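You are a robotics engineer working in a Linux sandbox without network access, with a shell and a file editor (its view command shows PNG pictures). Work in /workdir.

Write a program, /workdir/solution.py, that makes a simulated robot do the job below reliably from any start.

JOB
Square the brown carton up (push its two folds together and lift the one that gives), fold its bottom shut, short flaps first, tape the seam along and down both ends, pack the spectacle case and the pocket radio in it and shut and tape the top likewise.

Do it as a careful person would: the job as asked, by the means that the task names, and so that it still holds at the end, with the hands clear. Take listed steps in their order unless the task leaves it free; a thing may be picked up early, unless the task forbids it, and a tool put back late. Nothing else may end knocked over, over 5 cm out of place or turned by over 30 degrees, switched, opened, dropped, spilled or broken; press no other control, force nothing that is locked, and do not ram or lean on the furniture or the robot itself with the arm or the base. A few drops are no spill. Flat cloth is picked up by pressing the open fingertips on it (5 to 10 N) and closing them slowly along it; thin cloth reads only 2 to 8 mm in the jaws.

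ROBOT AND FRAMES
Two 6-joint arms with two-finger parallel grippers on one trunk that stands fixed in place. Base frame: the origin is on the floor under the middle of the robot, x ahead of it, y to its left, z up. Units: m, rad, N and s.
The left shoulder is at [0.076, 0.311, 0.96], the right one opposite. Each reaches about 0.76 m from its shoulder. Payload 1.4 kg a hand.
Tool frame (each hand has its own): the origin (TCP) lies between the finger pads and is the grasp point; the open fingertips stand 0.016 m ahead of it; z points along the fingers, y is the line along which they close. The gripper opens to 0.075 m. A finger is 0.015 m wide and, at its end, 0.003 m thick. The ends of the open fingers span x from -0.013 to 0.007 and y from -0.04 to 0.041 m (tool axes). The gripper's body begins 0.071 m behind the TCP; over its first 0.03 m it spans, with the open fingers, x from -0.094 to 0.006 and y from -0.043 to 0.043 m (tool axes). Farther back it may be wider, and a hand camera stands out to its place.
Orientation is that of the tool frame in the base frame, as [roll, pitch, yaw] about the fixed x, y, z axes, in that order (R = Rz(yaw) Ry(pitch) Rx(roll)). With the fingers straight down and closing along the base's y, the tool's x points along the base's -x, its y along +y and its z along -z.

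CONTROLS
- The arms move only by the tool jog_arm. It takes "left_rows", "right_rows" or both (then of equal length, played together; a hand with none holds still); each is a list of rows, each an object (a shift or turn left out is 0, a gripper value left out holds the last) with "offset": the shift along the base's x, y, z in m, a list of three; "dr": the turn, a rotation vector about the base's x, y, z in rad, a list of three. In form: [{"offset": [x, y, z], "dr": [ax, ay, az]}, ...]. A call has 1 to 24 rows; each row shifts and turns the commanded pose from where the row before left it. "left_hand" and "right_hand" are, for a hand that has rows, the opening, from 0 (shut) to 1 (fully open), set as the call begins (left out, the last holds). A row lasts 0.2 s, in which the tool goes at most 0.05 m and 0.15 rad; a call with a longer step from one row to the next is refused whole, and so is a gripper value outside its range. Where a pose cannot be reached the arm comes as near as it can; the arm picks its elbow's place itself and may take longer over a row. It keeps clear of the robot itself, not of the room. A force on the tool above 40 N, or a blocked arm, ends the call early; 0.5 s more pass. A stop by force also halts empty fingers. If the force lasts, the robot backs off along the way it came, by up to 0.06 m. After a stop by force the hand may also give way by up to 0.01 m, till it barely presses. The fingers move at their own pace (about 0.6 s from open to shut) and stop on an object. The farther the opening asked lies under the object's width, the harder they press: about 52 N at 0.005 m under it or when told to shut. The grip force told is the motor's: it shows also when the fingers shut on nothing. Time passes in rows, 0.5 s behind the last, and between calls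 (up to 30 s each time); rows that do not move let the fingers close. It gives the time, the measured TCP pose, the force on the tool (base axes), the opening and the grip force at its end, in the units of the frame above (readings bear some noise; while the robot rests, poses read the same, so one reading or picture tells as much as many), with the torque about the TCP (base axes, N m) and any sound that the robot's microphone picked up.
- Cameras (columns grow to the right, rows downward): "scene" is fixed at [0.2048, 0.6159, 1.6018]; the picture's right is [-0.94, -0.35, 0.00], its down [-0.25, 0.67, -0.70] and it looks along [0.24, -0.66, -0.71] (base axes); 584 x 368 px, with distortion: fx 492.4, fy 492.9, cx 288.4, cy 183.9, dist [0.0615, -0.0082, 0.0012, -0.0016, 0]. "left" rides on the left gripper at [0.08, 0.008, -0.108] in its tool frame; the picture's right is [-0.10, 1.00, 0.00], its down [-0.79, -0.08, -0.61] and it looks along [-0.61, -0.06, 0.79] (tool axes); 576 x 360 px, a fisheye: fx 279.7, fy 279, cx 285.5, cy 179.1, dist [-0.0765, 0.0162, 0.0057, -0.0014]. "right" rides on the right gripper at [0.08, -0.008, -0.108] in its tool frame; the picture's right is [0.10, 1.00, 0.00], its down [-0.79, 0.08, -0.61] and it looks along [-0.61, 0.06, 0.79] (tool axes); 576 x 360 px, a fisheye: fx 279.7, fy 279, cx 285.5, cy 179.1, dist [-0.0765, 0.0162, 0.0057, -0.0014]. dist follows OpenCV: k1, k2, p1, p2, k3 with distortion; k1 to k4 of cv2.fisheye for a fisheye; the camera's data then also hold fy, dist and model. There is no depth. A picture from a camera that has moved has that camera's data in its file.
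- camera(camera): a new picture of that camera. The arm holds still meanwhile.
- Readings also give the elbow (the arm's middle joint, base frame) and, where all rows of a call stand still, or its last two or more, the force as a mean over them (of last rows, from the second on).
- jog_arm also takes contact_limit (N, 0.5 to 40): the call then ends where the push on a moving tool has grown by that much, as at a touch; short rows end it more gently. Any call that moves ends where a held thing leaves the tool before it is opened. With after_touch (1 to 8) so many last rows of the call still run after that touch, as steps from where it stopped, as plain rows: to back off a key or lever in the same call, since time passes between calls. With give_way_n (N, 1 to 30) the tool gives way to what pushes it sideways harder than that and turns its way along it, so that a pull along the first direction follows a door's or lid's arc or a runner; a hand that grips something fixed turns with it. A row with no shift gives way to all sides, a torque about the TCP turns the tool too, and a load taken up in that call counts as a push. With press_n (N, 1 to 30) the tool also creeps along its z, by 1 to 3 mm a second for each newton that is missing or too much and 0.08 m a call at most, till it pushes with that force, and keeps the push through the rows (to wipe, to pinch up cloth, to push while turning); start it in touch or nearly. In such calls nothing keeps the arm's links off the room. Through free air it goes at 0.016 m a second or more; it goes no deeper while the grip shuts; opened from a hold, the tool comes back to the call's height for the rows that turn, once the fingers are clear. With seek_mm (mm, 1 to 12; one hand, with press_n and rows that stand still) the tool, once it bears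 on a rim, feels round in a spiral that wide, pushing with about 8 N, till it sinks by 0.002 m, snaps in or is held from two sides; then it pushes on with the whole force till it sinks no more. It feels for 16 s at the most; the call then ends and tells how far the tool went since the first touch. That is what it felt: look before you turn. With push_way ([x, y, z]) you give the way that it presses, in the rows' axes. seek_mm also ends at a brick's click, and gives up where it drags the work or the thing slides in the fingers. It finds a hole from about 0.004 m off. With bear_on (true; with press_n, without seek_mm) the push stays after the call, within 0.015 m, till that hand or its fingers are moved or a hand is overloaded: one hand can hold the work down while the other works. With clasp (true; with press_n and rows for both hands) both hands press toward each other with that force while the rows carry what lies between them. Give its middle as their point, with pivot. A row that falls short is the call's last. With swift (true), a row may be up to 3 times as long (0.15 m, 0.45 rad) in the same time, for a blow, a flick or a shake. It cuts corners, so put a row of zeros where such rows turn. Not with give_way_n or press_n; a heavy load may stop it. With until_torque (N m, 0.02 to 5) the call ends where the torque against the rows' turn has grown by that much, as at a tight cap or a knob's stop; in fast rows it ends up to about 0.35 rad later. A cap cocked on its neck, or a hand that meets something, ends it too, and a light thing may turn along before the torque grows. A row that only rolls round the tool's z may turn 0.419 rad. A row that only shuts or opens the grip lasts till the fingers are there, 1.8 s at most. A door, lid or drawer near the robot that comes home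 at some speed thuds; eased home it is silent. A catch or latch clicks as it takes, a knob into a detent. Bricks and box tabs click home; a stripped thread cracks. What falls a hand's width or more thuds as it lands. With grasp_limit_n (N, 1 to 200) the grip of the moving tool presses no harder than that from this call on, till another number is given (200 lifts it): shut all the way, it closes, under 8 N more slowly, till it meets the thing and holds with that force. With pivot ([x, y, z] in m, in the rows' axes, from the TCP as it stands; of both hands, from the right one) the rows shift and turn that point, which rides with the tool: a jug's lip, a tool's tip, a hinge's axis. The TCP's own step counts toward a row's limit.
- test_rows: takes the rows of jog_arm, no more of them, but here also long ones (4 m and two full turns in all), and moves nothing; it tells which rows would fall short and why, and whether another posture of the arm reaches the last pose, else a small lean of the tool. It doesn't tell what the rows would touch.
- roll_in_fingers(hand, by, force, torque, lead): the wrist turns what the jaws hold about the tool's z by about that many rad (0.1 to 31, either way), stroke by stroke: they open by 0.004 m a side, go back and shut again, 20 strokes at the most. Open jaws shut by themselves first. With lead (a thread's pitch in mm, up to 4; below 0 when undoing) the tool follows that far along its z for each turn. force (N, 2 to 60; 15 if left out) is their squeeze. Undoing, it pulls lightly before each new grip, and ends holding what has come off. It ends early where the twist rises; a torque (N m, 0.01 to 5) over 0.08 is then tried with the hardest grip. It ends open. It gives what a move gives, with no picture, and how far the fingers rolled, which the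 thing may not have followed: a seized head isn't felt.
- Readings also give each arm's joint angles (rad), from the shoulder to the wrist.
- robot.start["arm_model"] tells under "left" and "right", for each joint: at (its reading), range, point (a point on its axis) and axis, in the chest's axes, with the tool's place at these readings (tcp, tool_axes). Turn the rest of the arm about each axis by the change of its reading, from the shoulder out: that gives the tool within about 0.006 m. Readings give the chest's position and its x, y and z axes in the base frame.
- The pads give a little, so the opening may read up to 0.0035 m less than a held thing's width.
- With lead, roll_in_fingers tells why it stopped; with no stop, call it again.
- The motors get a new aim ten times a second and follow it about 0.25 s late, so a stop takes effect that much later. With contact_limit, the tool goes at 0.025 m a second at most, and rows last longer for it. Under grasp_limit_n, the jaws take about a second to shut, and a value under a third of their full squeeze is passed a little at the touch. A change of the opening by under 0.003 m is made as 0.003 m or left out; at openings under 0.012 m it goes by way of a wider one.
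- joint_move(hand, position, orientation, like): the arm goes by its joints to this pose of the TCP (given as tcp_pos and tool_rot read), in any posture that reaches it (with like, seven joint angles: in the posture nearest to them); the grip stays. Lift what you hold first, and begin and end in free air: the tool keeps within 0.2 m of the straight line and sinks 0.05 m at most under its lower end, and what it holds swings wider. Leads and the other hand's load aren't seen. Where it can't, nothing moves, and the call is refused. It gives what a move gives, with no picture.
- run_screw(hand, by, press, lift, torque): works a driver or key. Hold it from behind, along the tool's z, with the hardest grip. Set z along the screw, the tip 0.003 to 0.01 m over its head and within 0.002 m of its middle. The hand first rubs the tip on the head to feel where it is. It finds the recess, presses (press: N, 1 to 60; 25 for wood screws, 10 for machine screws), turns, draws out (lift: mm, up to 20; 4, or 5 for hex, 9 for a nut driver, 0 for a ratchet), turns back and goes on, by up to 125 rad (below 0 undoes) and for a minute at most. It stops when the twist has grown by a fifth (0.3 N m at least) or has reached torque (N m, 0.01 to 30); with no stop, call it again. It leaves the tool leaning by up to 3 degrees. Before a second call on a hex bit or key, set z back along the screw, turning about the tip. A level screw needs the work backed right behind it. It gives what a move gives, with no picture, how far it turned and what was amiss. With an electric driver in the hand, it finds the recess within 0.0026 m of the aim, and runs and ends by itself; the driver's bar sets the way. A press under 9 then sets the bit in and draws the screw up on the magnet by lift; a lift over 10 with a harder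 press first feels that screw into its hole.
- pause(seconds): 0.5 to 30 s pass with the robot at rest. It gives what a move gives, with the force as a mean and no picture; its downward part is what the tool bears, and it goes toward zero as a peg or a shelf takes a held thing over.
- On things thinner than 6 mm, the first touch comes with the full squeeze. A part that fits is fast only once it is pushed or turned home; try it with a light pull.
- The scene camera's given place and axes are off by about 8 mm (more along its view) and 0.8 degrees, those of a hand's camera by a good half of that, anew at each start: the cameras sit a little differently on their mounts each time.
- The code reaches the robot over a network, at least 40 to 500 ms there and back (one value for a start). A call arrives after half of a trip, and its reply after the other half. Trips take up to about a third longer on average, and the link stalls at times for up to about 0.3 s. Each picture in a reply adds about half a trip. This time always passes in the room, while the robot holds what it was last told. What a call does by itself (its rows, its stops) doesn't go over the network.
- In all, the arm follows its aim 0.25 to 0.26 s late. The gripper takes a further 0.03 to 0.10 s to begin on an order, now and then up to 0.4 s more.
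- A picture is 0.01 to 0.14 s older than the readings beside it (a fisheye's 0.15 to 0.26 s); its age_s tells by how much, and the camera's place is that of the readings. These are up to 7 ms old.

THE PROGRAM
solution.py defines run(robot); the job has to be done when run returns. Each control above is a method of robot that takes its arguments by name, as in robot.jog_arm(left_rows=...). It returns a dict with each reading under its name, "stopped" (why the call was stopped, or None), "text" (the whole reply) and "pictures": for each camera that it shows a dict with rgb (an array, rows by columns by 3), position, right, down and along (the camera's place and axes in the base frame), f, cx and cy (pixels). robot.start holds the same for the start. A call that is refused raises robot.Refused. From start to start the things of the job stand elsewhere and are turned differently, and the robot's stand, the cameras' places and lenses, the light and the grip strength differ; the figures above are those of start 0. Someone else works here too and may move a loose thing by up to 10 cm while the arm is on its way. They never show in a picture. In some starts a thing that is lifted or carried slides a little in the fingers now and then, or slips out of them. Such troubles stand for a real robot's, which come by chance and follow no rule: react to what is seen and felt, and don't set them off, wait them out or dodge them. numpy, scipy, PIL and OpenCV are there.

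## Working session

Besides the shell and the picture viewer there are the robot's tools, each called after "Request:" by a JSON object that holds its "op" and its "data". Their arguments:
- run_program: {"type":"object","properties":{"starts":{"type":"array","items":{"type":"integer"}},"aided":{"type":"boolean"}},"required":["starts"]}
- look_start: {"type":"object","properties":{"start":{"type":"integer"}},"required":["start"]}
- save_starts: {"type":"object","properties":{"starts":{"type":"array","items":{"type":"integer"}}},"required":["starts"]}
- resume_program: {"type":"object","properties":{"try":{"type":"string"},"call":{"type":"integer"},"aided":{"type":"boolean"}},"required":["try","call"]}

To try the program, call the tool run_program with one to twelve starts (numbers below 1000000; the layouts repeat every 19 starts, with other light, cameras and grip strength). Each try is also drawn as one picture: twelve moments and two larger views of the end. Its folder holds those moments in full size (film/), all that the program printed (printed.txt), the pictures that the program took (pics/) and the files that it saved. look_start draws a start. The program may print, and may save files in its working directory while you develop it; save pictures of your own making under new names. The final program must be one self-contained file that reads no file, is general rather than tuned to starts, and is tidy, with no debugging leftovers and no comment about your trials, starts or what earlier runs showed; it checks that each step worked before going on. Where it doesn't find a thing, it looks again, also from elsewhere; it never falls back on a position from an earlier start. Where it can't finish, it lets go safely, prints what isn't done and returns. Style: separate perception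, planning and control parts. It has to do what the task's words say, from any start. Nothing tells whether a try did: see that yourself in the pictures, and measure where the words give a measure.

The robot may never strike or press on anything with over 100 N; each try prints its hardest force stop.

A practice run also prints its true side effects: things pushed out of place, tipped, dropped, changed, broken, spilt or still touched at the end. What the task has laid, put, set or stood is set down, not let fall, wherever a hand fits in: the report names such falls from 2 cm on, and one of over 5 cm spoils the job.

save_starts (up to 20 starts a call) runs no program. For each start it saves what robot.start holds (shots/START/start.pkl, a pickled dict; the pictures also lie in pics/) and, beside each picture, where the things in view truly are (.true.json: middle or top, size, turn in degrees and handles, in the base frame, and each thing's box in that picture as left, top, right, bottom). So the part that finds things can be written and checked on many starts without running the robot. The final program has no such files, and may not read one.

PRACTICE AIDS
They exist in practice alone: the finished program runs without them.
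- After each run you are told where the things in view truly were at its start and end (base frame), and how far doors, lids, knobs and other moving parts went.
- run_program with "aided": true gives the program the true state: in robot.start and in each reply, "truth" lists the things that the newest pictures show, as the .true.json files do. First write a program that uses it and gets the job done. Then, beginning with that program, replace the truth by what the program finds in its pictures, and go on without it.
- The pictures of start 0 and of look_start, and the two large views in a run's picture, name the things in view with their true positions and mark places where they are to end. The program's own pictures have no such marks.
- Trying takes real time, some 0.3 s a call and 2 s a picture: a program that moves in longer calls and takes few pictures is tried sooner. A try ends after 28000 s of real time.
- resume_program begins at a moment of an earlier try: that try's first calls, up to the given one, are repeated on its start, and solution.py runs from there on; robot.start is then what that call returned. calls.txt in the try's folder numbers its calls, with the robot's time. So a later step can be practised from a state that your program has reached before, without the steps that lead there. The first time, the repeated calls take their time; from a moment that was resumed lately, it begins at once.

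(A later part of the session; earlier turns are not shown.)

```bash
cd /workdir/dev/src; cat 1_geometry.py 2_robot.py 3_things.py
```

```text
"""Squares up a flat carton, tapes its bottom shut, packs it and tapes its top shut, with two arms.

Lengths are in metres, forces in newtons; angles are in degrees unless they belong to a joint or a rotation vector.
The parts, in order: geometry, the robot's model, the things' models, perception, planning, control, skills, the job.
"""
from collections import namedtuple
from copy import copy
from dataclasses import dataclass, field, replace
from itertools import pairwise

import cv2
import numpy as np
from scipy.spatial.transform import Rotation


class Trouble(Exception):
    """A step did not come out as it should."""


# ======================================================================================================================
# Geometry
# ======================================================================================================================
UP = np.array([0.0, 0.0, 1.0])
ZERO = np.zeros(3)
TABLE = 0.735
Box = namedtuple('Box', 'centre axes half')


def norm(v):
    return np.linalg.norm(v, axis=-1)


def unit(v):
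    return np.asarray(v, float) / (norm(v)[..., None] + 1e-12)


def cos(degrees):
    return np.cos(np.radians(degrees))


def sin(degrees):
    return np.sin(np.radians(degrees))


def wrap(degrees, period=360):
    return (degrees + period / 2) % period - period / 2


def thirds(first, last):
    """The values a third, two thirds and all of the way from one to another."""
    return np.linspace(first, last, 4)[1:]


def heading(degrees):
    return np.array([cos(degrees), sin(degrees), 0.0])


def bearing(v):
    return np.degrees(np.arctan2(v[1], v[0]))


def about(axis, radians):
    """Rotation matrices about the x (0), y (1) or z (2) axis."""
    radians = np.asarray(radians, float)
    i, j = (axis + 1) % 3, (axis + 2) % 3
    m = np.zeros(radians.shape + (3, 3))
    m[..., axis, axis] = 1
    m[..., i, i] = m[..., j, j] = np.cos(radians)
    m[..., j, i] = np.sin(radians)
    m[..., i, j] = -m[..., j, i]
    return m


def yawed(degrees):
    return about(2, np.radians(degrees))


def turned(vector):
    """Rotation matrices of rotation vectors."""
    vector = np.array(vector, float)
    return Rotation.from_rotvec(vector.reshape(-1, 3)).as_matrix().reshape(vector.shape + (3,))


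def turn_between(a, b):
    return Rotation.from_matrix(b @ np.swapaxes(a, -1, -2)).as_rotvec()


def frame(z, x):
    """The axes whose z is given and whose x is as near to the given one as can be."""
    z = unit(z)
    y = unit(np.cross(z, x))
    return np.stack([np.cross(y, z), y, z], -1)


def tool(yaw, tilt, roll=0):
    """Tool axes: fingers down, then rolled about themselves and swung out by tilt toward the heading yaw."""
    return yawed(yaw) @ about(1, -np.radians(tilt)) @ yawed(roll) @ np.diag([-1.0, 1.0, -1.0])


def span(low, high):
    return Box(np.add(low, high) / 2, np.eye(3), np.subtract(high, low) / 2)


def placed(boxes, origin, axes):
    return [Box(origin + axes @ b.centre, axes @ b.axes, b.half) for b in boxes]


def box_distance(points, boxes):
    """Signed distance from each point to the nearest box."""
    nearest = np.full(points.shape[:-1], 9.0)
    for box in boxes:
        d = np.abs((points - box.centre) @ box.axes) - box.half
        nearest = np.minimum(nearest, norm(np.maximum(d, 0)) + np.minimum(d.max(-1), 0))
    return nearest


def plan_distance(a, b):
    """How far two boxes lie apart as seen from above; below 0 by how much they overlap."""
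    ways = np.vstack([a.axes.T, b.axes.T]) * [1, 1, 0]
    ways = unit(ways[norm(ways) > 0.5])
    reaches = np.abs(ways @ a.axes) @ a.half + np.abs(ways @ b.axes) @ b.half
    return (np.abs(ways @ (a.centre - b.centre)) - reaches).max()


def sphere_distance(points, spheres):
    """Distance from each point to the nearest sphere; a sphere is a row x, y, z, radius."""
    centres = spheres[:, :3]
    squares = (points ** 2).sum(-1)[..., None] - 2 * points @ centres.T + (centres ** 2).sum(-1)
    return (np.sqrt(np.maximum(squares, 0)) - spheres[:, 3]).min(-1)


def maximise(score, start, spread, count=64, rounds=8):
    """Cross-entropy search; score takes rows of parameters. Gives the best score and its parameters."""
    rng = np.random.default_rng(0)
    mean, spread = np.array(start, float), np.array(spread, float)
    best = (-np.inf, mean)
    for _ in range(rounds):
        trials = mean + spread * rng.normal(size=(count, len(mean)))
        trials[0] = best[1]
        scores = score(trials)
        elite = np.argsort(-scores)[:count // 8]
        best = (scores[elite[0]], trials[elite[0]])
        mean, spread = trials[elite].mean(0), 0.7 * trials[elite].std(0) + 0.3 * spread
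    return best


# ======================================================================================================================
# The robot's model
# ======================================================================================================================
HANDS = ('left', 'right')
OTHER = {'left': 'right', 'right': 'left'}
SIDES = {'left': -1, 'right': 1}
OPEN = 0.075
TIP = np.array([-0.003, 0.0, 0.016])
TRUNK, MAST = span((-0.3, -0.39, 0), (0.163, 0.39, 0.893)), span((-0.08, -0.05, 0), (0.03, 0.05, 1.7))
BODY = [TRUNK, MAST] + [span((0.0, y - 0.06, 0), (0.12, y + 0.06, 1.03)) for y in (-0.3, 0.3)]


class Arm:
    """Joints: a yaw, three pitches, the wrist's yaw and its roll. At zero the upper arm stands, the rest is level."""
    LOW = np.array([-2.58, -1.536, -1.25, -1.536, -1.5, -2.06])
    HIGH = np.array([2.58, 2.06, 1.483, 1.536, 1.5, 2.06])
    STIFFNESS = np.array([80.0, 80.0, 80.0, 10.0, 10.0, 10.0])
    SHOULDER, UPPER, FORE, WRIST = 0.02, 0.264, np.array([0.245, 0.0, 0.06]), 0.074
    FLANGE = np.array([[0.0, 0.0, 1.0], [0.0, 1.0, 0.0], [-1.0, 0.0, 0.0]])
    TCP = np.array([0.044, 0.0, 0.1663])
    LINK_RADII = np.array([0.036, 0.04, 0.04, 0.045, 0.05])

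    def __init__(self, base):
        self.base = np.array(base)

    def chain(self, q):
        """The TCP, the tool's axes, and a point and the direction of each joint's axis."""
        plane = about(2, q[..., 0])
        upper, fore, link = (plane @ about(1, q[..., 1:k].sum(-1)) for k in (2, 3, 4))
        shoulder = self.base + self.SHOULDER * plane[..., 0]
        elbow = shoulder + self.UPPER * upper[..., 2]
        wrist = elbow + fore @ self.FORE
        flange = wrist + self.WRIST * link[..., 0]
        axes = link @ about(2, q[..., 4]) @ about(0, q[..., 5]) @ self.FLANGE
        points = np.stack([0 * shoulder + self.base, shoulder, elbow, wrist, flange, flange], -2)
        ways = np.stack([plane[..., 2], plane[..., 1], plane[..., 1], plane[..., 1], link[..., 2], axes[..., 2]], -2)
        return flange + axes @ self.TCP, axes, points, ways

    def pose(self, q):
        return self.chain(q)[:2]

    def solve(self, tcp, axes):
        """The joint angles for a pose, and by how much they stay within their ranges."""
        flange = tcp - axes @ self.TCP - self.base
        yaw = np.arctan2(flange[..., 1], flange[..., 0])
        m = about(2, -yaw) @ axes @ self.FLANGE.T
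        pitch = np.arctan2(-m[..., 2, 0], m[..., 0, 0])
        out = norm(flange[..., :2]) - self.SHOULDER - self.WRIST * np.cos(pitch)
        up = flange[..., 2] + self.WRIST * np.sin(pitch)
        a, b, c = self.UPPER, norm(self.FORE), np.hypot(out, up)
        bend = np.arccos(np.clip((c * c - a * a - b * b) / (2 * a * b), -1, 1))
        shoulder = np.arctan2(out, up) - np.arctan2(b * np.sin(bend), a + b * np.cos(bend))
        elbow = bend - np.pi / 2 + np.arctan2(self.FORE[2], self.FORE[0])
        q = np.stack([yaw, shoulder, elbow, wrap(pitch - shoulder - elbow, 2 * np.pi),
                      np.arcsin(np.clip(m[..., 1, 0], -1, 1)), np.arctan2(-m[..., 1, 2], m[..., 1, 1])], -1)
        return q, np.minimum(np.minimum(q - self.LOW, self.HIGH - q).min(-1), 10 * (a + b - c))

    def lead(self, q, at, force):
        """How far the joints' aims must lie ahead of q for the tool's point `at` to push with a force."""
        tcp, axes, points, ways = self.chain(q)
        return np.cross(ways, (tcp + axes @ at)[..., None, :] - points) @ force / self.STIFFNESS

    def spheres(self, q, hand):
        """Spheres round the hand (given in its own frame) and the links, in the base frame."""
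        tcp, axes, points, ways = self.chain(q)
        elbow, wrist = points[..., 2, :], points[..., 3, :]
        motor = points[..., 4, :] + 0.055 * ways[..., 4, :]
        links = np.stack([motor] + [wrist + (elbow - wrist) * t for t in np.linspace(0, 1, 4)], -2)
        centres = np.concatenate([tcp[..., None, :] + hand[:, :3] @ np.swapaxes(axes, -1, -2), links], -2)
        radii = np.broadcast_to(np.r_[hand[:, 3], self.LINK_RADII][:, None], centres.shape[:-1] + (1,))
        return np.concatenate([centres, radii], -1)


ARMS = {'left': Arm((0.06, 0.3, 0.96)), 'right': Arm((0.06, -0.3, 0.96))}


def read_pose(reading, hand):
    return np.array(reading[hand + '_tcp_pos']), Rotation.from_euler('xyz', reading[hand + '_tool_rot']).as_matrix()


def read_joints(reading, hand):
    return ARMS[hand].solve(*read_pose(reading, hand))[0]


def hand_spheres(gap):
    """Spheres that fill the wedge-shaped fingers, the gripper's body and the camera on its stalk."""
    fingers = ((0.0, (-0.022, 0.003), 0.002, 0.003), (-0.02, (-0.043, -0.02, 0.002), 0.005, 0.005),
               (-0.04, (-0.065, -0.035, 0.0), 0.009, 0.008), (-0.058, (-0.083, -0.045, -0.007), 0.015, 0.014))
    spheres = [(x, side * (gap / 2 + y), z, r) for z, xs, y, r in fingers for x in xs for side in (-1, 1)]
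    spheres += [(x, y, -0.085, 0.016) for x in (-0.08, -0.045, -0.008) for y in (-0.033, 0, 0.033)]
    spheres += [(-0.044, 0, z, 0.034) for z in (-0.12, -0.15, -0.18)]
    return np.array(spheres + [(0.09, 0, -0.118, 0.018), (0.06, 0, -0.12, 0.008), (0.03, 0, -0.12, 0.008)])


def tip_toward(axes, way):
    """The point of the shut fingertips that first meets a surface lying in that direction."""
    return TIP + np.array([0.005, 0.002, 0]) * np.clip(way @ axes / 0.25, -1, 1)


def camera_mount(hand):
    """The hand camera's place and its axes (right, down, along) in the tool frame."""
    side = SIDES[hand]
    return np.array([0.08, -0.008 * side, -0.108]), frame([-0.61, 0.06 * side, 0.79], [0.1 * side, 1, 0])


# ======================================================================================================================
# The things' models
# ======================================================================================================================
CARD = 0.0033
HALF_LENGTH, HALF_WIDTH, HALF_HEIGHT, FLAP = 0.11, 0.075, 0.0456, 0.0764
END, SIDE, RIM = HALF_LENGTH + CARD, HALF_WIDTH + CARD, HALF_HEIGHT + CARD
LEFT, RIGHT, NEAR, FAR = range(4)
OUTWARD = np.array([(-1.0, 0, 0), (1.0, 0, 0), (0, -1.0, 0), (0, 1.0, 0)])
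HINGE_HEIGHT = np.array([0.0416, 0.0416, HALF_HEIGHT, HALF_HEIGHT])


@dataclass(frozen=True)
class Thing:
    """Something on the table. It is made of boxes (`parts`) with rounded edges and shows in one `colour`.

    `leeway` is how far each of its parameters may be off, `roaming` how far round its place it is sought. `probes` are
    points in its own level frame, each set with the colour that it shows; `HUB` is the middle of the most striking.
    `PLAIN` is about the share of its outline that shows in its colour.
    """
    x: float
    y: float
    yaw: float

    HUB, PLAIN, rounding = ZERO, 1.0, 0.0
    leeway, roaming = (0.05, 0.05, 20.0), (0.12, 0.12, 35)

    @property
    def place(self):
        return np.array([self.x, self.y, 0.0])

    @property
    def along(self):
        return heading(self.yaw)

    @property
    def across(self):
        return heading(self.yaw + 90)

    @property
    def axes(self):
        return yawed(self.yaw)

    def at(self, place, yaw):
        return replace(self, x=place[0], y=place[1], yaw=yaw)

    def toward(self, other, share):
        return self.at(self.place + share * (other.place - self.place), self.yaw + share * (other.yaw - self.yaw))

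    def apart(self, other):
        """How far the other lies from this one, a degree of turn counting as two millimetres."""
        return np.hypot(norm(other.place - self.place), 0.002 * (other.yaw - self.yaw))

    def varied(self, by):
        return replace(self, x=self.x + by[0], y=self.y + by[1], yaw=self.yaw + by[2])

    def hull(self):
        return self.parts()

    def fallen(self):
        """The other states that the thing may be in after it has slipped out of the fingers here."""
        return ()


def lattice(xs, ys, z):
    return np.array([(x, y, z) for x in xs for y in ys])


def ring(half_x, half_y, z):
    return np.vstack([lattice(np.linspace(-half_x, half_x, 7), (-half_y, half_y), z),
                      lattice((-half_x, half_x), np.linspace(-half_y, half_y, 6)[1:-1], z)])


@dataclass(frozen=True)
class Carton(Thing):
    """The carton, standing or lying on a long wall with one mouth toward the robot.

    Its x axis runs along it to the right, its z axis out of the upper (or near) mouth. `corner` is the angle between
    its walls, `flaps` are the angles by which the flaps of that mouth are folded in, `shut` tells of the other mouth.
    """
    lying: bool = True
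    corner: float = 90.0
    flaps: tuple = (0.0, 0.0, 0.0, 0.0)
    shut: bool = False

    name, colour = 'carton', 'brown'

    @property
    def leeway(self):
        corner = 0.1 if self.shut else 12.0 if self.lying and self.corner > 6 else 2.0
        return (0.05, 0.05, 20.0, corner) + (1.0 if self.lying else 10.0,) * 4

    def varied(self, by):
        return replace(super().varied(by), corner=self.corner + by[3], flaps=tuple(np.add(self.flaps, by[4:])))

    def probes(self):
        corners = lattice((-0.85, 0, 0.85), (-0.88, 0, 0.88), 0)
        return [(np.vstack([b.centre + corners * b.half @ b.axes.T for b in self.at(ZERO, 0).parts()]), 'brown')]

    @property
    def axes(self):
        return yawed(self.yaw) @ about(0, np.pi / 2 * self.lying)

    @property
    def depth(self):
        """From the middle to the lower (or far) end."""
        return RIM if self.shut else HALF_HEIGHT + FLAP

    @property
    def centre(self):
        standing = CARD + HALF_WIDTH * sin(self.corner) if self.lying else self.depth
        return self.place + (TABLE + standing) * UP

    @property
    def top(self):
        return self.centre + RIM * UP

    def folded(self, angles):
        """The carton with some of its flaps, given by wall, at other angles."""
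        return replace(self, flaps=tuple(angles.get(wall, angle) for wall, angle in enumerate(self.flaps)))

    def holds(self, thing):
        along, across, _ = np.abs((thing.place - self.place) @ self.axes)
        return not self.lying and along < HALF_LENGTH and across < HALF_WIDTH

    def hinge(self, wall):
        """The middle of a wall's inner face and that face's outward normal, in the carton's own frame."""
        slant = np.array([cos(self.corner), sin(self.corner), 0.0])
        if wall in (NEAR, FAR):
            return OUTWARD[wall][1] * HALF_WIDTH * slant, OUTWARD[wall]
        return OUTWARD[wall] * HALF_LENGTH, OUTWARD[wall][0] * np.cross(slant, UP)

    def flap(self, wall, angle, mouth=1):
        """A flap's hinge, its direction from there and its outer face's normal, in the carton's own frame."""
        middle, out = self.hinge(wall)
        way = mouth * UP * cos(angle) - out * sin(angle)
        return middle + mouth * HINGE_HEIGHT[wall] * UP, way, out * cos(angle) + mouth * UP * sin(angle)

    def on_flap(self, wall, angle, reach, side=0.0):
        """A point on a flap's outer face, `reach` from the hinge and `side` along it, and the face's normal."""
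        hinge, way, normal = self.flap(wall, angle)
        point = hinge + reach * way + CARD * normal + side * np.array([wall >= NEAR, wall < NEAR, 0])
        return self.centre + self.axes @ point, self.axes @ normal

    def own_parts(self):
        """For each wall: the wall, its upper flap and its lower one."""
        boxes = []
        for wall in range(4):
            middle, out = self.hinge(wall)
            half = HALF_WIDTH if wall < NEAR else HALF_LENGTH
            boxes.append(Box(middle + out * CARD / 2, frame(out, UP), np.array([HINGE_HEIGHT[wall], half, CARD / 2])))
            for mouth, angle in ((1, self.flaps[wall]), (-1, 90 * self.shut)):
                hinge, way, normal = self.flap(wall, angle, mouth)
                boxes.append(Box(hinge + way * FLAP / 2 + normal * CARD / 2, frame(normal, way),
                                 np.array([FLAP / 2, half - 0.002, CARD / 2])))
        return boxes

    def parts(self):
        return placed(self.own_parts(), self.centre, self.axes)

    def hull(self):
        rise = HALF_HEIGHT + CARD + FLAP * max(cos(min(self.flaps)), 0)
        half = np.array([END + HALF_WIDTH * abs(cos(self.corner)), HALF_WIDTH * sin(self.corner) + CARD,
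                         (rise + self.depth) / 2])
        return placed([Box((rise - self.depth) / 2 * UP, np.eye(3), half)], self.centre, self.axes)


@dataclass(frozen=True)
class Item(Thing):
    """A block-shaped thing that stands on a surface at height `base`; its x axis is its long one."""
    base: float = TABLE + 0.004
    lean: float = 0.0

    WEIGHT, SQUEEZE, MASS_CENTRE, roaming = 1.2, 25, ZERO, (0.2, 0.2, 90)

    @property
    def centre(self):
        return self.place + (self.base + self.half[2]) * UP

    @property
    def axes(self):
        return yawed(self.yaw) @ about(0, np.radians(self.lean))

    @classmethod
    def own_spheres(cls):
        """Spheres round the item, and round where it may droop to in the fingers."""
        radius = min(cls.half[1:])
        length, width, height = np.subtract(cls.half, radius)
        xs, ys = np.linspace(-length, length, 4), np.unique([-width, width])
        centres = np.vstack([lattice(xs, ys, height), lattice(xs, ys, -height - 0.04)])
        return np.column_stack([centres, np.full(len(centres), radius)])

    @classmethod
    def own_parts(cls):
        return [Box(ZERO, np.eye(3), np.array(cls.half))]

    def parts(self):
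        return placed(self.own_parts(), self.centre, self.axes)

    def probes(self):
        layers = [lattice(np.linspace(-0.88, 0.88, 9), (-0.6, 0, 0.6), level) * self.half for level in (2, 0.8)]
        return [(layer + (self.base - 0.4 * self.rounding) * UP, self.colour) for layer in layers]

    def fallen(self):
        return [kind(self.x, self.y, self.yaw) for kind in Item.__subclasses__() if kind.name == self.name]


class Case(Item):
    name, colour, half, rounding, width = 'spectacle case', 'red', (0.075, 0.026, 0.018), 0.0115, 0.052


class Radio(Item):
    name, colour, half, rounding, width = 'pocket radio', 'blue', (0.05, 0.015, 0.0285), 0.004, 0.03
    PLAIN = 0.82


class FlatRadio(Item):
    name, colour, half, rounding, width = 'pocket radio', 'blue', (0.05, 0.0285, 0.015), 0.004, 0.057
    PLAIN = 0.82


class Tray(Thing):
    """The shallow tray in which the items lie. Its x axis is its long one; `width` is that of its rim."""
    name, colour, width, PLAIN = 'tray', 'black', 0.004, 0.88

    @property
    def centre(self):
        return self.place + (TABLE + 0.007) * UP

    def parts(self):
        return [Box(self.centre, self.axes, np.array([0.11, 0.08, 0.007]))]

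    def probes(self):
        return [(ring(0.103, 0.073, TABLE + 0.01), 'dark'), (ring(0.123, 0.093, TABLE + 0.005), 'table')]

    def carries(self, item, there):
        """Where an item in the tray is when the tray has been moved to another place."""
        turn = there.yaw - self.yaw
        return item.at(there.place + yawed(turn) @ (item.place - self.place), item.yaw + turn)


class Leaflet(Thing):
    """The folded sheet that stands behind the work like a tent; its origin is the middle of its front foot."""
    name = 'leaflet'

    def parts(self):
        face = Box(np.array([0, 0.052, TABLE + 0.131]), about(0, np.radians(-20)), np.array([0.21, 0.004, 0.141]))
        return placed([face, span((-0.21, 0.09, TABLE), (0.21, 0.193, TABLE + 0.265))], self.place, yawed(self.yaw))

    def probes(self):
        def on_face(xs, rises):
            return np.array([(x, 0.364 * rise, TABLE + rise) for x in xs for rise in rises])

        margin = [on_face(np.linspace(-0.2, 0.2, 11), [0.008]), on_face((-0.202, 0.202), np.linspace(0.03, 0.24, 6))]
        columns = np.add.outer((-0.145, -0.045, 0.055, 0.155), (-0.01, 0.01)).ravel()
        drawings = on_face(columns, (0.055, 0.07, 0.16, 0.175))
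        beside = [lattice(np.linspace(-0.2, 0.2, 11), [-0.015], TABLE), lattice((-0.23, 0.23), (0, 0.04, 0.08), TABLE)]
        return [(np.vstack(margin), 'paper'), (drawings, 'brown'), (np.vstack(beside), 'worktop')]


class Gun(Thing):
    """The tape gun on its side. Its origin is where it is gripped, its x axis runs along the handle to the roller."""
    name, colour, rounding, width = 'tape gun', 'warm', 0.001, 0.022

    HEIGHT, WEIGHT, SQUEEZE = 0.021, 5.0, 200
    ROLL, ROLL_RADIUS = np.array([0.111, 0.027, 0.009]), 0.053
    ROLLER, ROLLER_RADIUS = np.array([0.216, -0.032, 0.008]), 0.012
    MASS_CENTRE, HUB, roaming = np.array([0.085, 0.018, 0.008]), ROLL, (0.15, 0.15, 180)
    HANDLE = span((-0.079, -0.011, -0.007), (0.043, 0.011, 0.023))
    RUN = Box(np.array([0.184, 0.003, 0.008]), yawed(-62), np.array([0.054, 0.0012, 0.024]))

    @property
    def centre(self):
        return self.place + (TABLE + self.HEIGHT) * UP

    @classmethod
    def own_parts(cls):
        """The handle, the tape's run to the roller, and the roll as a twelve-sided prism."""
        half = np.array([cls.ROLL_RADIUS * 0.983, cls.ROLL_RADIUS * 0.263 + 0.002, 0.026])
        return [cls.HANDLE, cls.RUN] + [Box(cls.ROLL, yawed(a), half) for a in range(0, 180, 30)]

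    @classmethod
    def own_spheres(cls):
        spheres = [(x, 0, z, 0.014) for x in (-0.068, -0.035, 0, 0.035) for z in (-0.004, 0.02)]
        spheres += [(*(cls.ROLL + 0.028 * heading(a)), 0.031) for a in range(0, 360, 60)]
        nose = ((0.216, -0.032), (0.193, -0.012), (0.17, -0.002))
        return np.array(spheres + [(x, y, z, 0.013) for x, y in nose for z in (-0.009, 0.025)])

    def parts(self):
        return placed(self.own_parts(), self.centre, self.axes)

    def probes(self):
        top = self.ROLL + (TABLE + self.HEIGHT + 0.026) * UP
        circle = np.array([heading(a) for a in range(0, 360, 30)])
        handle = lattice(np.linspace(-0.072, 0.036, 8), (-0.005, 0.005), TABLE + self.HEIGHT + 0.018)
        return [(np.vstack([handle, top + 0.022 * circle]), 'red'), (top + 0.044 * circle, 'brown')]

    def hull(self):
        body = [self.HANDLE, Box(self.ROLL, np.eye(3), np.array([0.05, 0.05, 0.029])),
                span((0.14, -0.044, -0.021), (0.228, 0.01, 0.035))]
        return placed(body, self.centre, self.axes)


class Held:
    """A kind of thing between fingers that close along its y axis. It can slide there, and pivot about that axis."""
    colour, PLAIN, leeway = 'bright', 0.88, (0.01, 0.004, 0.008, 1.5, 10.0, 1.5)

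    def __init__(self, kind, centre, axes):
        self.kind, self.centre, self.axes, self.rounding = kind, centre, axes, kind.rounding

    def varied(self, by):
        return Held(self.kind, self.centre + self.axes @ by[:3], self.axes @ turned(np.radians(by[3:])))

    def parts(self):
        return placed(self.kind.own_parts(), self.centre, self.axes)


class World:
    """What is known of the table: the things on it by name, its front and left edges, and the places to be kept free.

    After a move that may have failed, a thing has other states in which it may be, until it is seen again.
    """

    def __init__(self):
        self.things, self.otherwise, self.front, self.left, self.reserved = {}, {}, None, None, []

    @property
    def carton(self):
        return self.things[Carton.name]

    @property
    def items(self):
        return [thing for thing in self.things.values() if isinstance(thing, Item)]

    def put(self, thing, *otherwise):
        self.things[thing.name], self.otherwise[thing.name] = thing, otherwise

    def without(self, *names):
        world = copy(self)
        world.things = {name: thing for name, thing in self.things.items() if name not in names}
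        return world

    def obstacles(self, *without):
        return [box for thing in self.without(*without).things.values() for box in thing.hull()]

    def surroundings(self, *without):
        """All obstacles but the carton."""
        return self.obstacles(Carton.name, *without)
```

```bash
cd /workdir/dev/src; cat 8_job.py
```

```text
# ======================================================================================================================
# The job
# ======================================================================================================================
class Job(Worker):
    """The steps of the job, made of the skills. Each step goes on from the state that the things are found in."""
    TRIES = 5

    def __init__(self, robot):
        super().__init__(robot)
        self.gun_home, self.tray_home, self.prisings = None, None, 0

    def open_up(self):
        """Gets the flat carton's folds apart; each time with the fingertips held in another way."""
        for _ in range(3):
            target = squaring_place(self.world)
            if target.apart(self.world.carton) < 0.01:
                break
            self.drag(target)
            self.check(Carton.name)
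        self.prisings += 1
        self.prise(min(19 + self.prisings, 23), Squaring.PRISING_ATTITUDES[(self.prisings - 1) % 3])

    def square_up(self):
        for _ in range(6):
            corner = self.world.carton.corner
            if corner > 86:
                return
            if corner < 6.5:
                self.open_up()
            else:
                self.erect()
            self.check(Carton.name)
        raise Trouble('the carton does not stay square')

    def stand_up(self, place):
        if self.world.carton.lying:
            target = place(replace(self.world.carton, lying=False), self.world)
            self.move_carton(lambda carton, world: upending_place(carton, world, target))
            self.upend(target)
            if self.check(Carton.name).lying:
                raise Trouble('the carton does not stand')

    def move_carton(self, place, tolerance=0.02):
        """Slides the carton to the place that a plan gives for it, unless it is there."""
        target = place(self.world.carton, self.world)
        for within in (tolerance, 0.03, 0.03):
            if self.world.carton.apart(target) < within:
                return
            self.empty_hands()
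            self.shift(target)
            self.check(Carton.name)

    def fold_long_flaps(self):
        """Creases each long flap by itself, then folds both right down together so that they stay half shut."""
        for wall in (FAR, NEAR):
            if self.world.carton.flaps[wall] < 20:
                self.stand_by('right', self.world.carton)
                self.crease(wall)
        if min(self.check(Carton.name).flaps[NEAR:]) < 20:
            raise Trouble('a long flap springs back up')
        self.move_carton(taping_place)
        self.fold({'left': Stroke(FAR, -0.003, 90), 'right': Stroke(NEAR, 0.003, 90)})
        self.arms.wait(4)
        note('peek', 'held')
        self.let_go(*HANDS)
        self.world.put(self.world.carton.folded({NEAR: 50, FAR: 50}), self.world.carton.folded({NEAR: 30, FAR: 30}))
        if min(self.check(Carton.name).flaps[NEAR:]) < 42:
            raise Trouble('the long flaps do not stay folded')

    def fold_bottom(self):
        """Bends both short flaps in so far that they stay level, then folds the long ones over them."""
        if max(self.world.carton.flaps[NEAR:]) < 20:
            self.move_carton(folding_place)
            self.fold(*({'left': Stroke(LEFT, side, 154), 'right': Stroke(RIGHT, side, 154)} for side in (-0.04, 0)))
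            self.arms.wait(8)
            note('peek', 'held')
            self.let_go(*HANDS)
            self.world.put(self.world.carton.folded({LEFT: 90, RIGHT: 90}))
        self.fold_long_flaps()

    def fold_top(self):
        """As the bottom, but the right short flap meets the items: it is held down till a long flap lies over it."""
        if max(self.world.carton.flaps[NEAR:]) < 20:
            self.move_carton(folding_place)
            held_down = Stroke(RIGHT, -0.033, 106, hold=6)
            self.fold(*({'left': Stroke(LEFT, side, 157), 'right': held_down} for side in (-0.04, 0)))
            self.arms.wait(8)
            note('peek', 'held')
            self.let_go('left')
            self.world.put(self.world.carton.folded({LEFT: 92}))
            self.crease(FAR)
            self.let_go('right')
            self.world.put(self.world.carton.folded({RIGHT: 90}))
        self.fold_long_flaps()

    def park_gun(self):
        """Turns the tape gun on the table so that it can be taken for taping."""
        def plan(gun, carrying):
            if self.gun_home is None:
                self.gun_home, self.world.reserved = gun, gun.hull()
            return parking_place(gun, carrying, self.world.carton, self.world)

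        self.move_gun(plan)

    def return_gun(self):
        if self.gun_home:
            self.move_gun(lambda gun, carrying: resting_place(self.gun_home, carrying, self.world), self.gun_home)

    def seal(self):
        """Tapes the upper seam and looks that it holds."""
        if not self.tape_laid:
            self.move_carton(lambda carton, world: taping_place(carton, world, 0.3), 0.01)
            if not self.arms.load['right']:
                self.take('right', TAPING, 0.1)
            self.tape()
        self.empty_hands()
        taped, self.tape_laid = self.is_taped(), False
        if not taped:
            raise Trouble('the seam is not seen to be taped')

    def turn_over(self):
        if not self.world.carton.lying:
            self.move_carton(tipping_place)
            self.tip_over()
            if not self.check(Carton.name).lying:
                raise Trouble('the carton does not lie on its side')

    def move_tray(self, target):
        for within in (0.001, 0.025, 0.025):
            if self.world.things[Tray.name].apart(target) < within:
                return
            self.slide_tray(target)
            self.check(Tray.name)
        raise Trouble('the tray does not get to its place')

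    def make_room(self):
        """Slides the tray aside if it is in the way of the work."""
        tray, target = self.world.things[Tray.name], tray_place(self.world)
        if target is not tray:
            self.tray_home = self.tray_home or tray
            self.move_tray(target)
            for item in self.world.items:
                self.check(item.name)

    def return_tray(self):
        if self.tray_home:
            self.world.reserved = self.tray_home.hull()
            self.move_carton(clear_place)
            self.stand_by('right', self.world.carton)
            self.move_tray(self.tray_home)

    def berth(self, name):
        """Sees to it that an item lies in the carton where it should. Gives it."""
        for drawings_left in (2, 1, 0):
            item = self.inspect(name)
            if not self.world.carton.holds(item):
                raise Trouble(f'the {name} is not in the carton')
            if is_berthed(item, self.world.carton) or not drawings_left:
                return item
            self.draw_to_berth(item)

    def pack(self, name):
        """Stands an item in the carton, from wherever it is found."""
        if name in self.world.things and self.world.otherwise[name]:
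            self.check(name)
        if name in self.world.things and not self.world.carton.holds(self.world.things[name]):
            self.move_carton(lambda carton, world: packing_place(carton, world, 0.4))
            self.stand_by('right', self.world.carton)
            self.packing = packing_for(self.world.things[name], self.world.carton, self.world.surroundings(name))
            self.take('left', self.packing.grasp, 0.08)
        if self.arms.load['left']:
            self.stand_in_carton()
        item = self.berth(name)
        if name in self.slipped:
            self.stand_anew(item)
            self.berth(name)
        del self.world.things[name]

    def empty_hands(self):
        for hand in HANDS:
            if self.arms.load[hand]:
                self.lay_back(hand)

    def clear_hands(self):
        """Takes the hands back to where they began."""
        self.go({hand: Aim(*read_pose(self.arms.robot.start, hand), at=ZERO) for hand in HANDS}, OPEN)

    def steps(self):
        return [('finding the things', self.survey),
                ('making room', self.make_room),
                ('squaring the carton up', self.square_up),
                ('standing it bottom up', lambda: self.stand_up(folding_place)),
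                ('folding the bottom shut', self.fold_bottom),
                ('laying the tape gun ready', self.park_gun),
                ('taping the bottom', self.seal),
                ('turning the carton over', self.turn_over),
                ('standing it on its bottom', lambda: self.stand_up(packing_place)),
                ('packing the spectacle case', lambda: self.pack(Case.name)),
                ('packing the pocket radio', lambda: self.pack(Radio.name)),
                ('folding the top shut', self.fold_top),
                ('taping the top', self.seal),
                ('putting the tape gun back', self.return_gun),
                ('putting the tray back', self.return_tray),
                ('taking the hands clear', self.clear_hands)]

    def persist(self, step):
        """Does a step; where it goes wrong, frees the hands, looks again and tries anew. Tells whether it got done."""
        for attempt in range(self.TRIES):
            try:
                if attempt:
                    self.recover()
                    if Carton.name in self.world.things:
                        self.check(Carton.name)
                step()
                return True
            except Trouble as trouble:
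                note('TROUBLE', trouble)
                print(f'Trouble: {trouble}.')
        return False

    def give_up(self):
        """Lets go safely and leaves the tape gun and the tray where they belong."""
        for step in (self.recover, self.empty_hands, self.return_gun, self.return_tray, self.clear_hands):
            self.persist(step)


def run(robot):
    job = Job(robot)
    steps = job.steps()
    for number, (name, step) in enumerate(steps):
        note('STEP', name)
        if not job.persist(step):
            job.give_up()
            print('Not done: ' + '; '.join(name for name, _ in steps[number:]) + '.')
            return
    print('The carton is packed and taped.')
```

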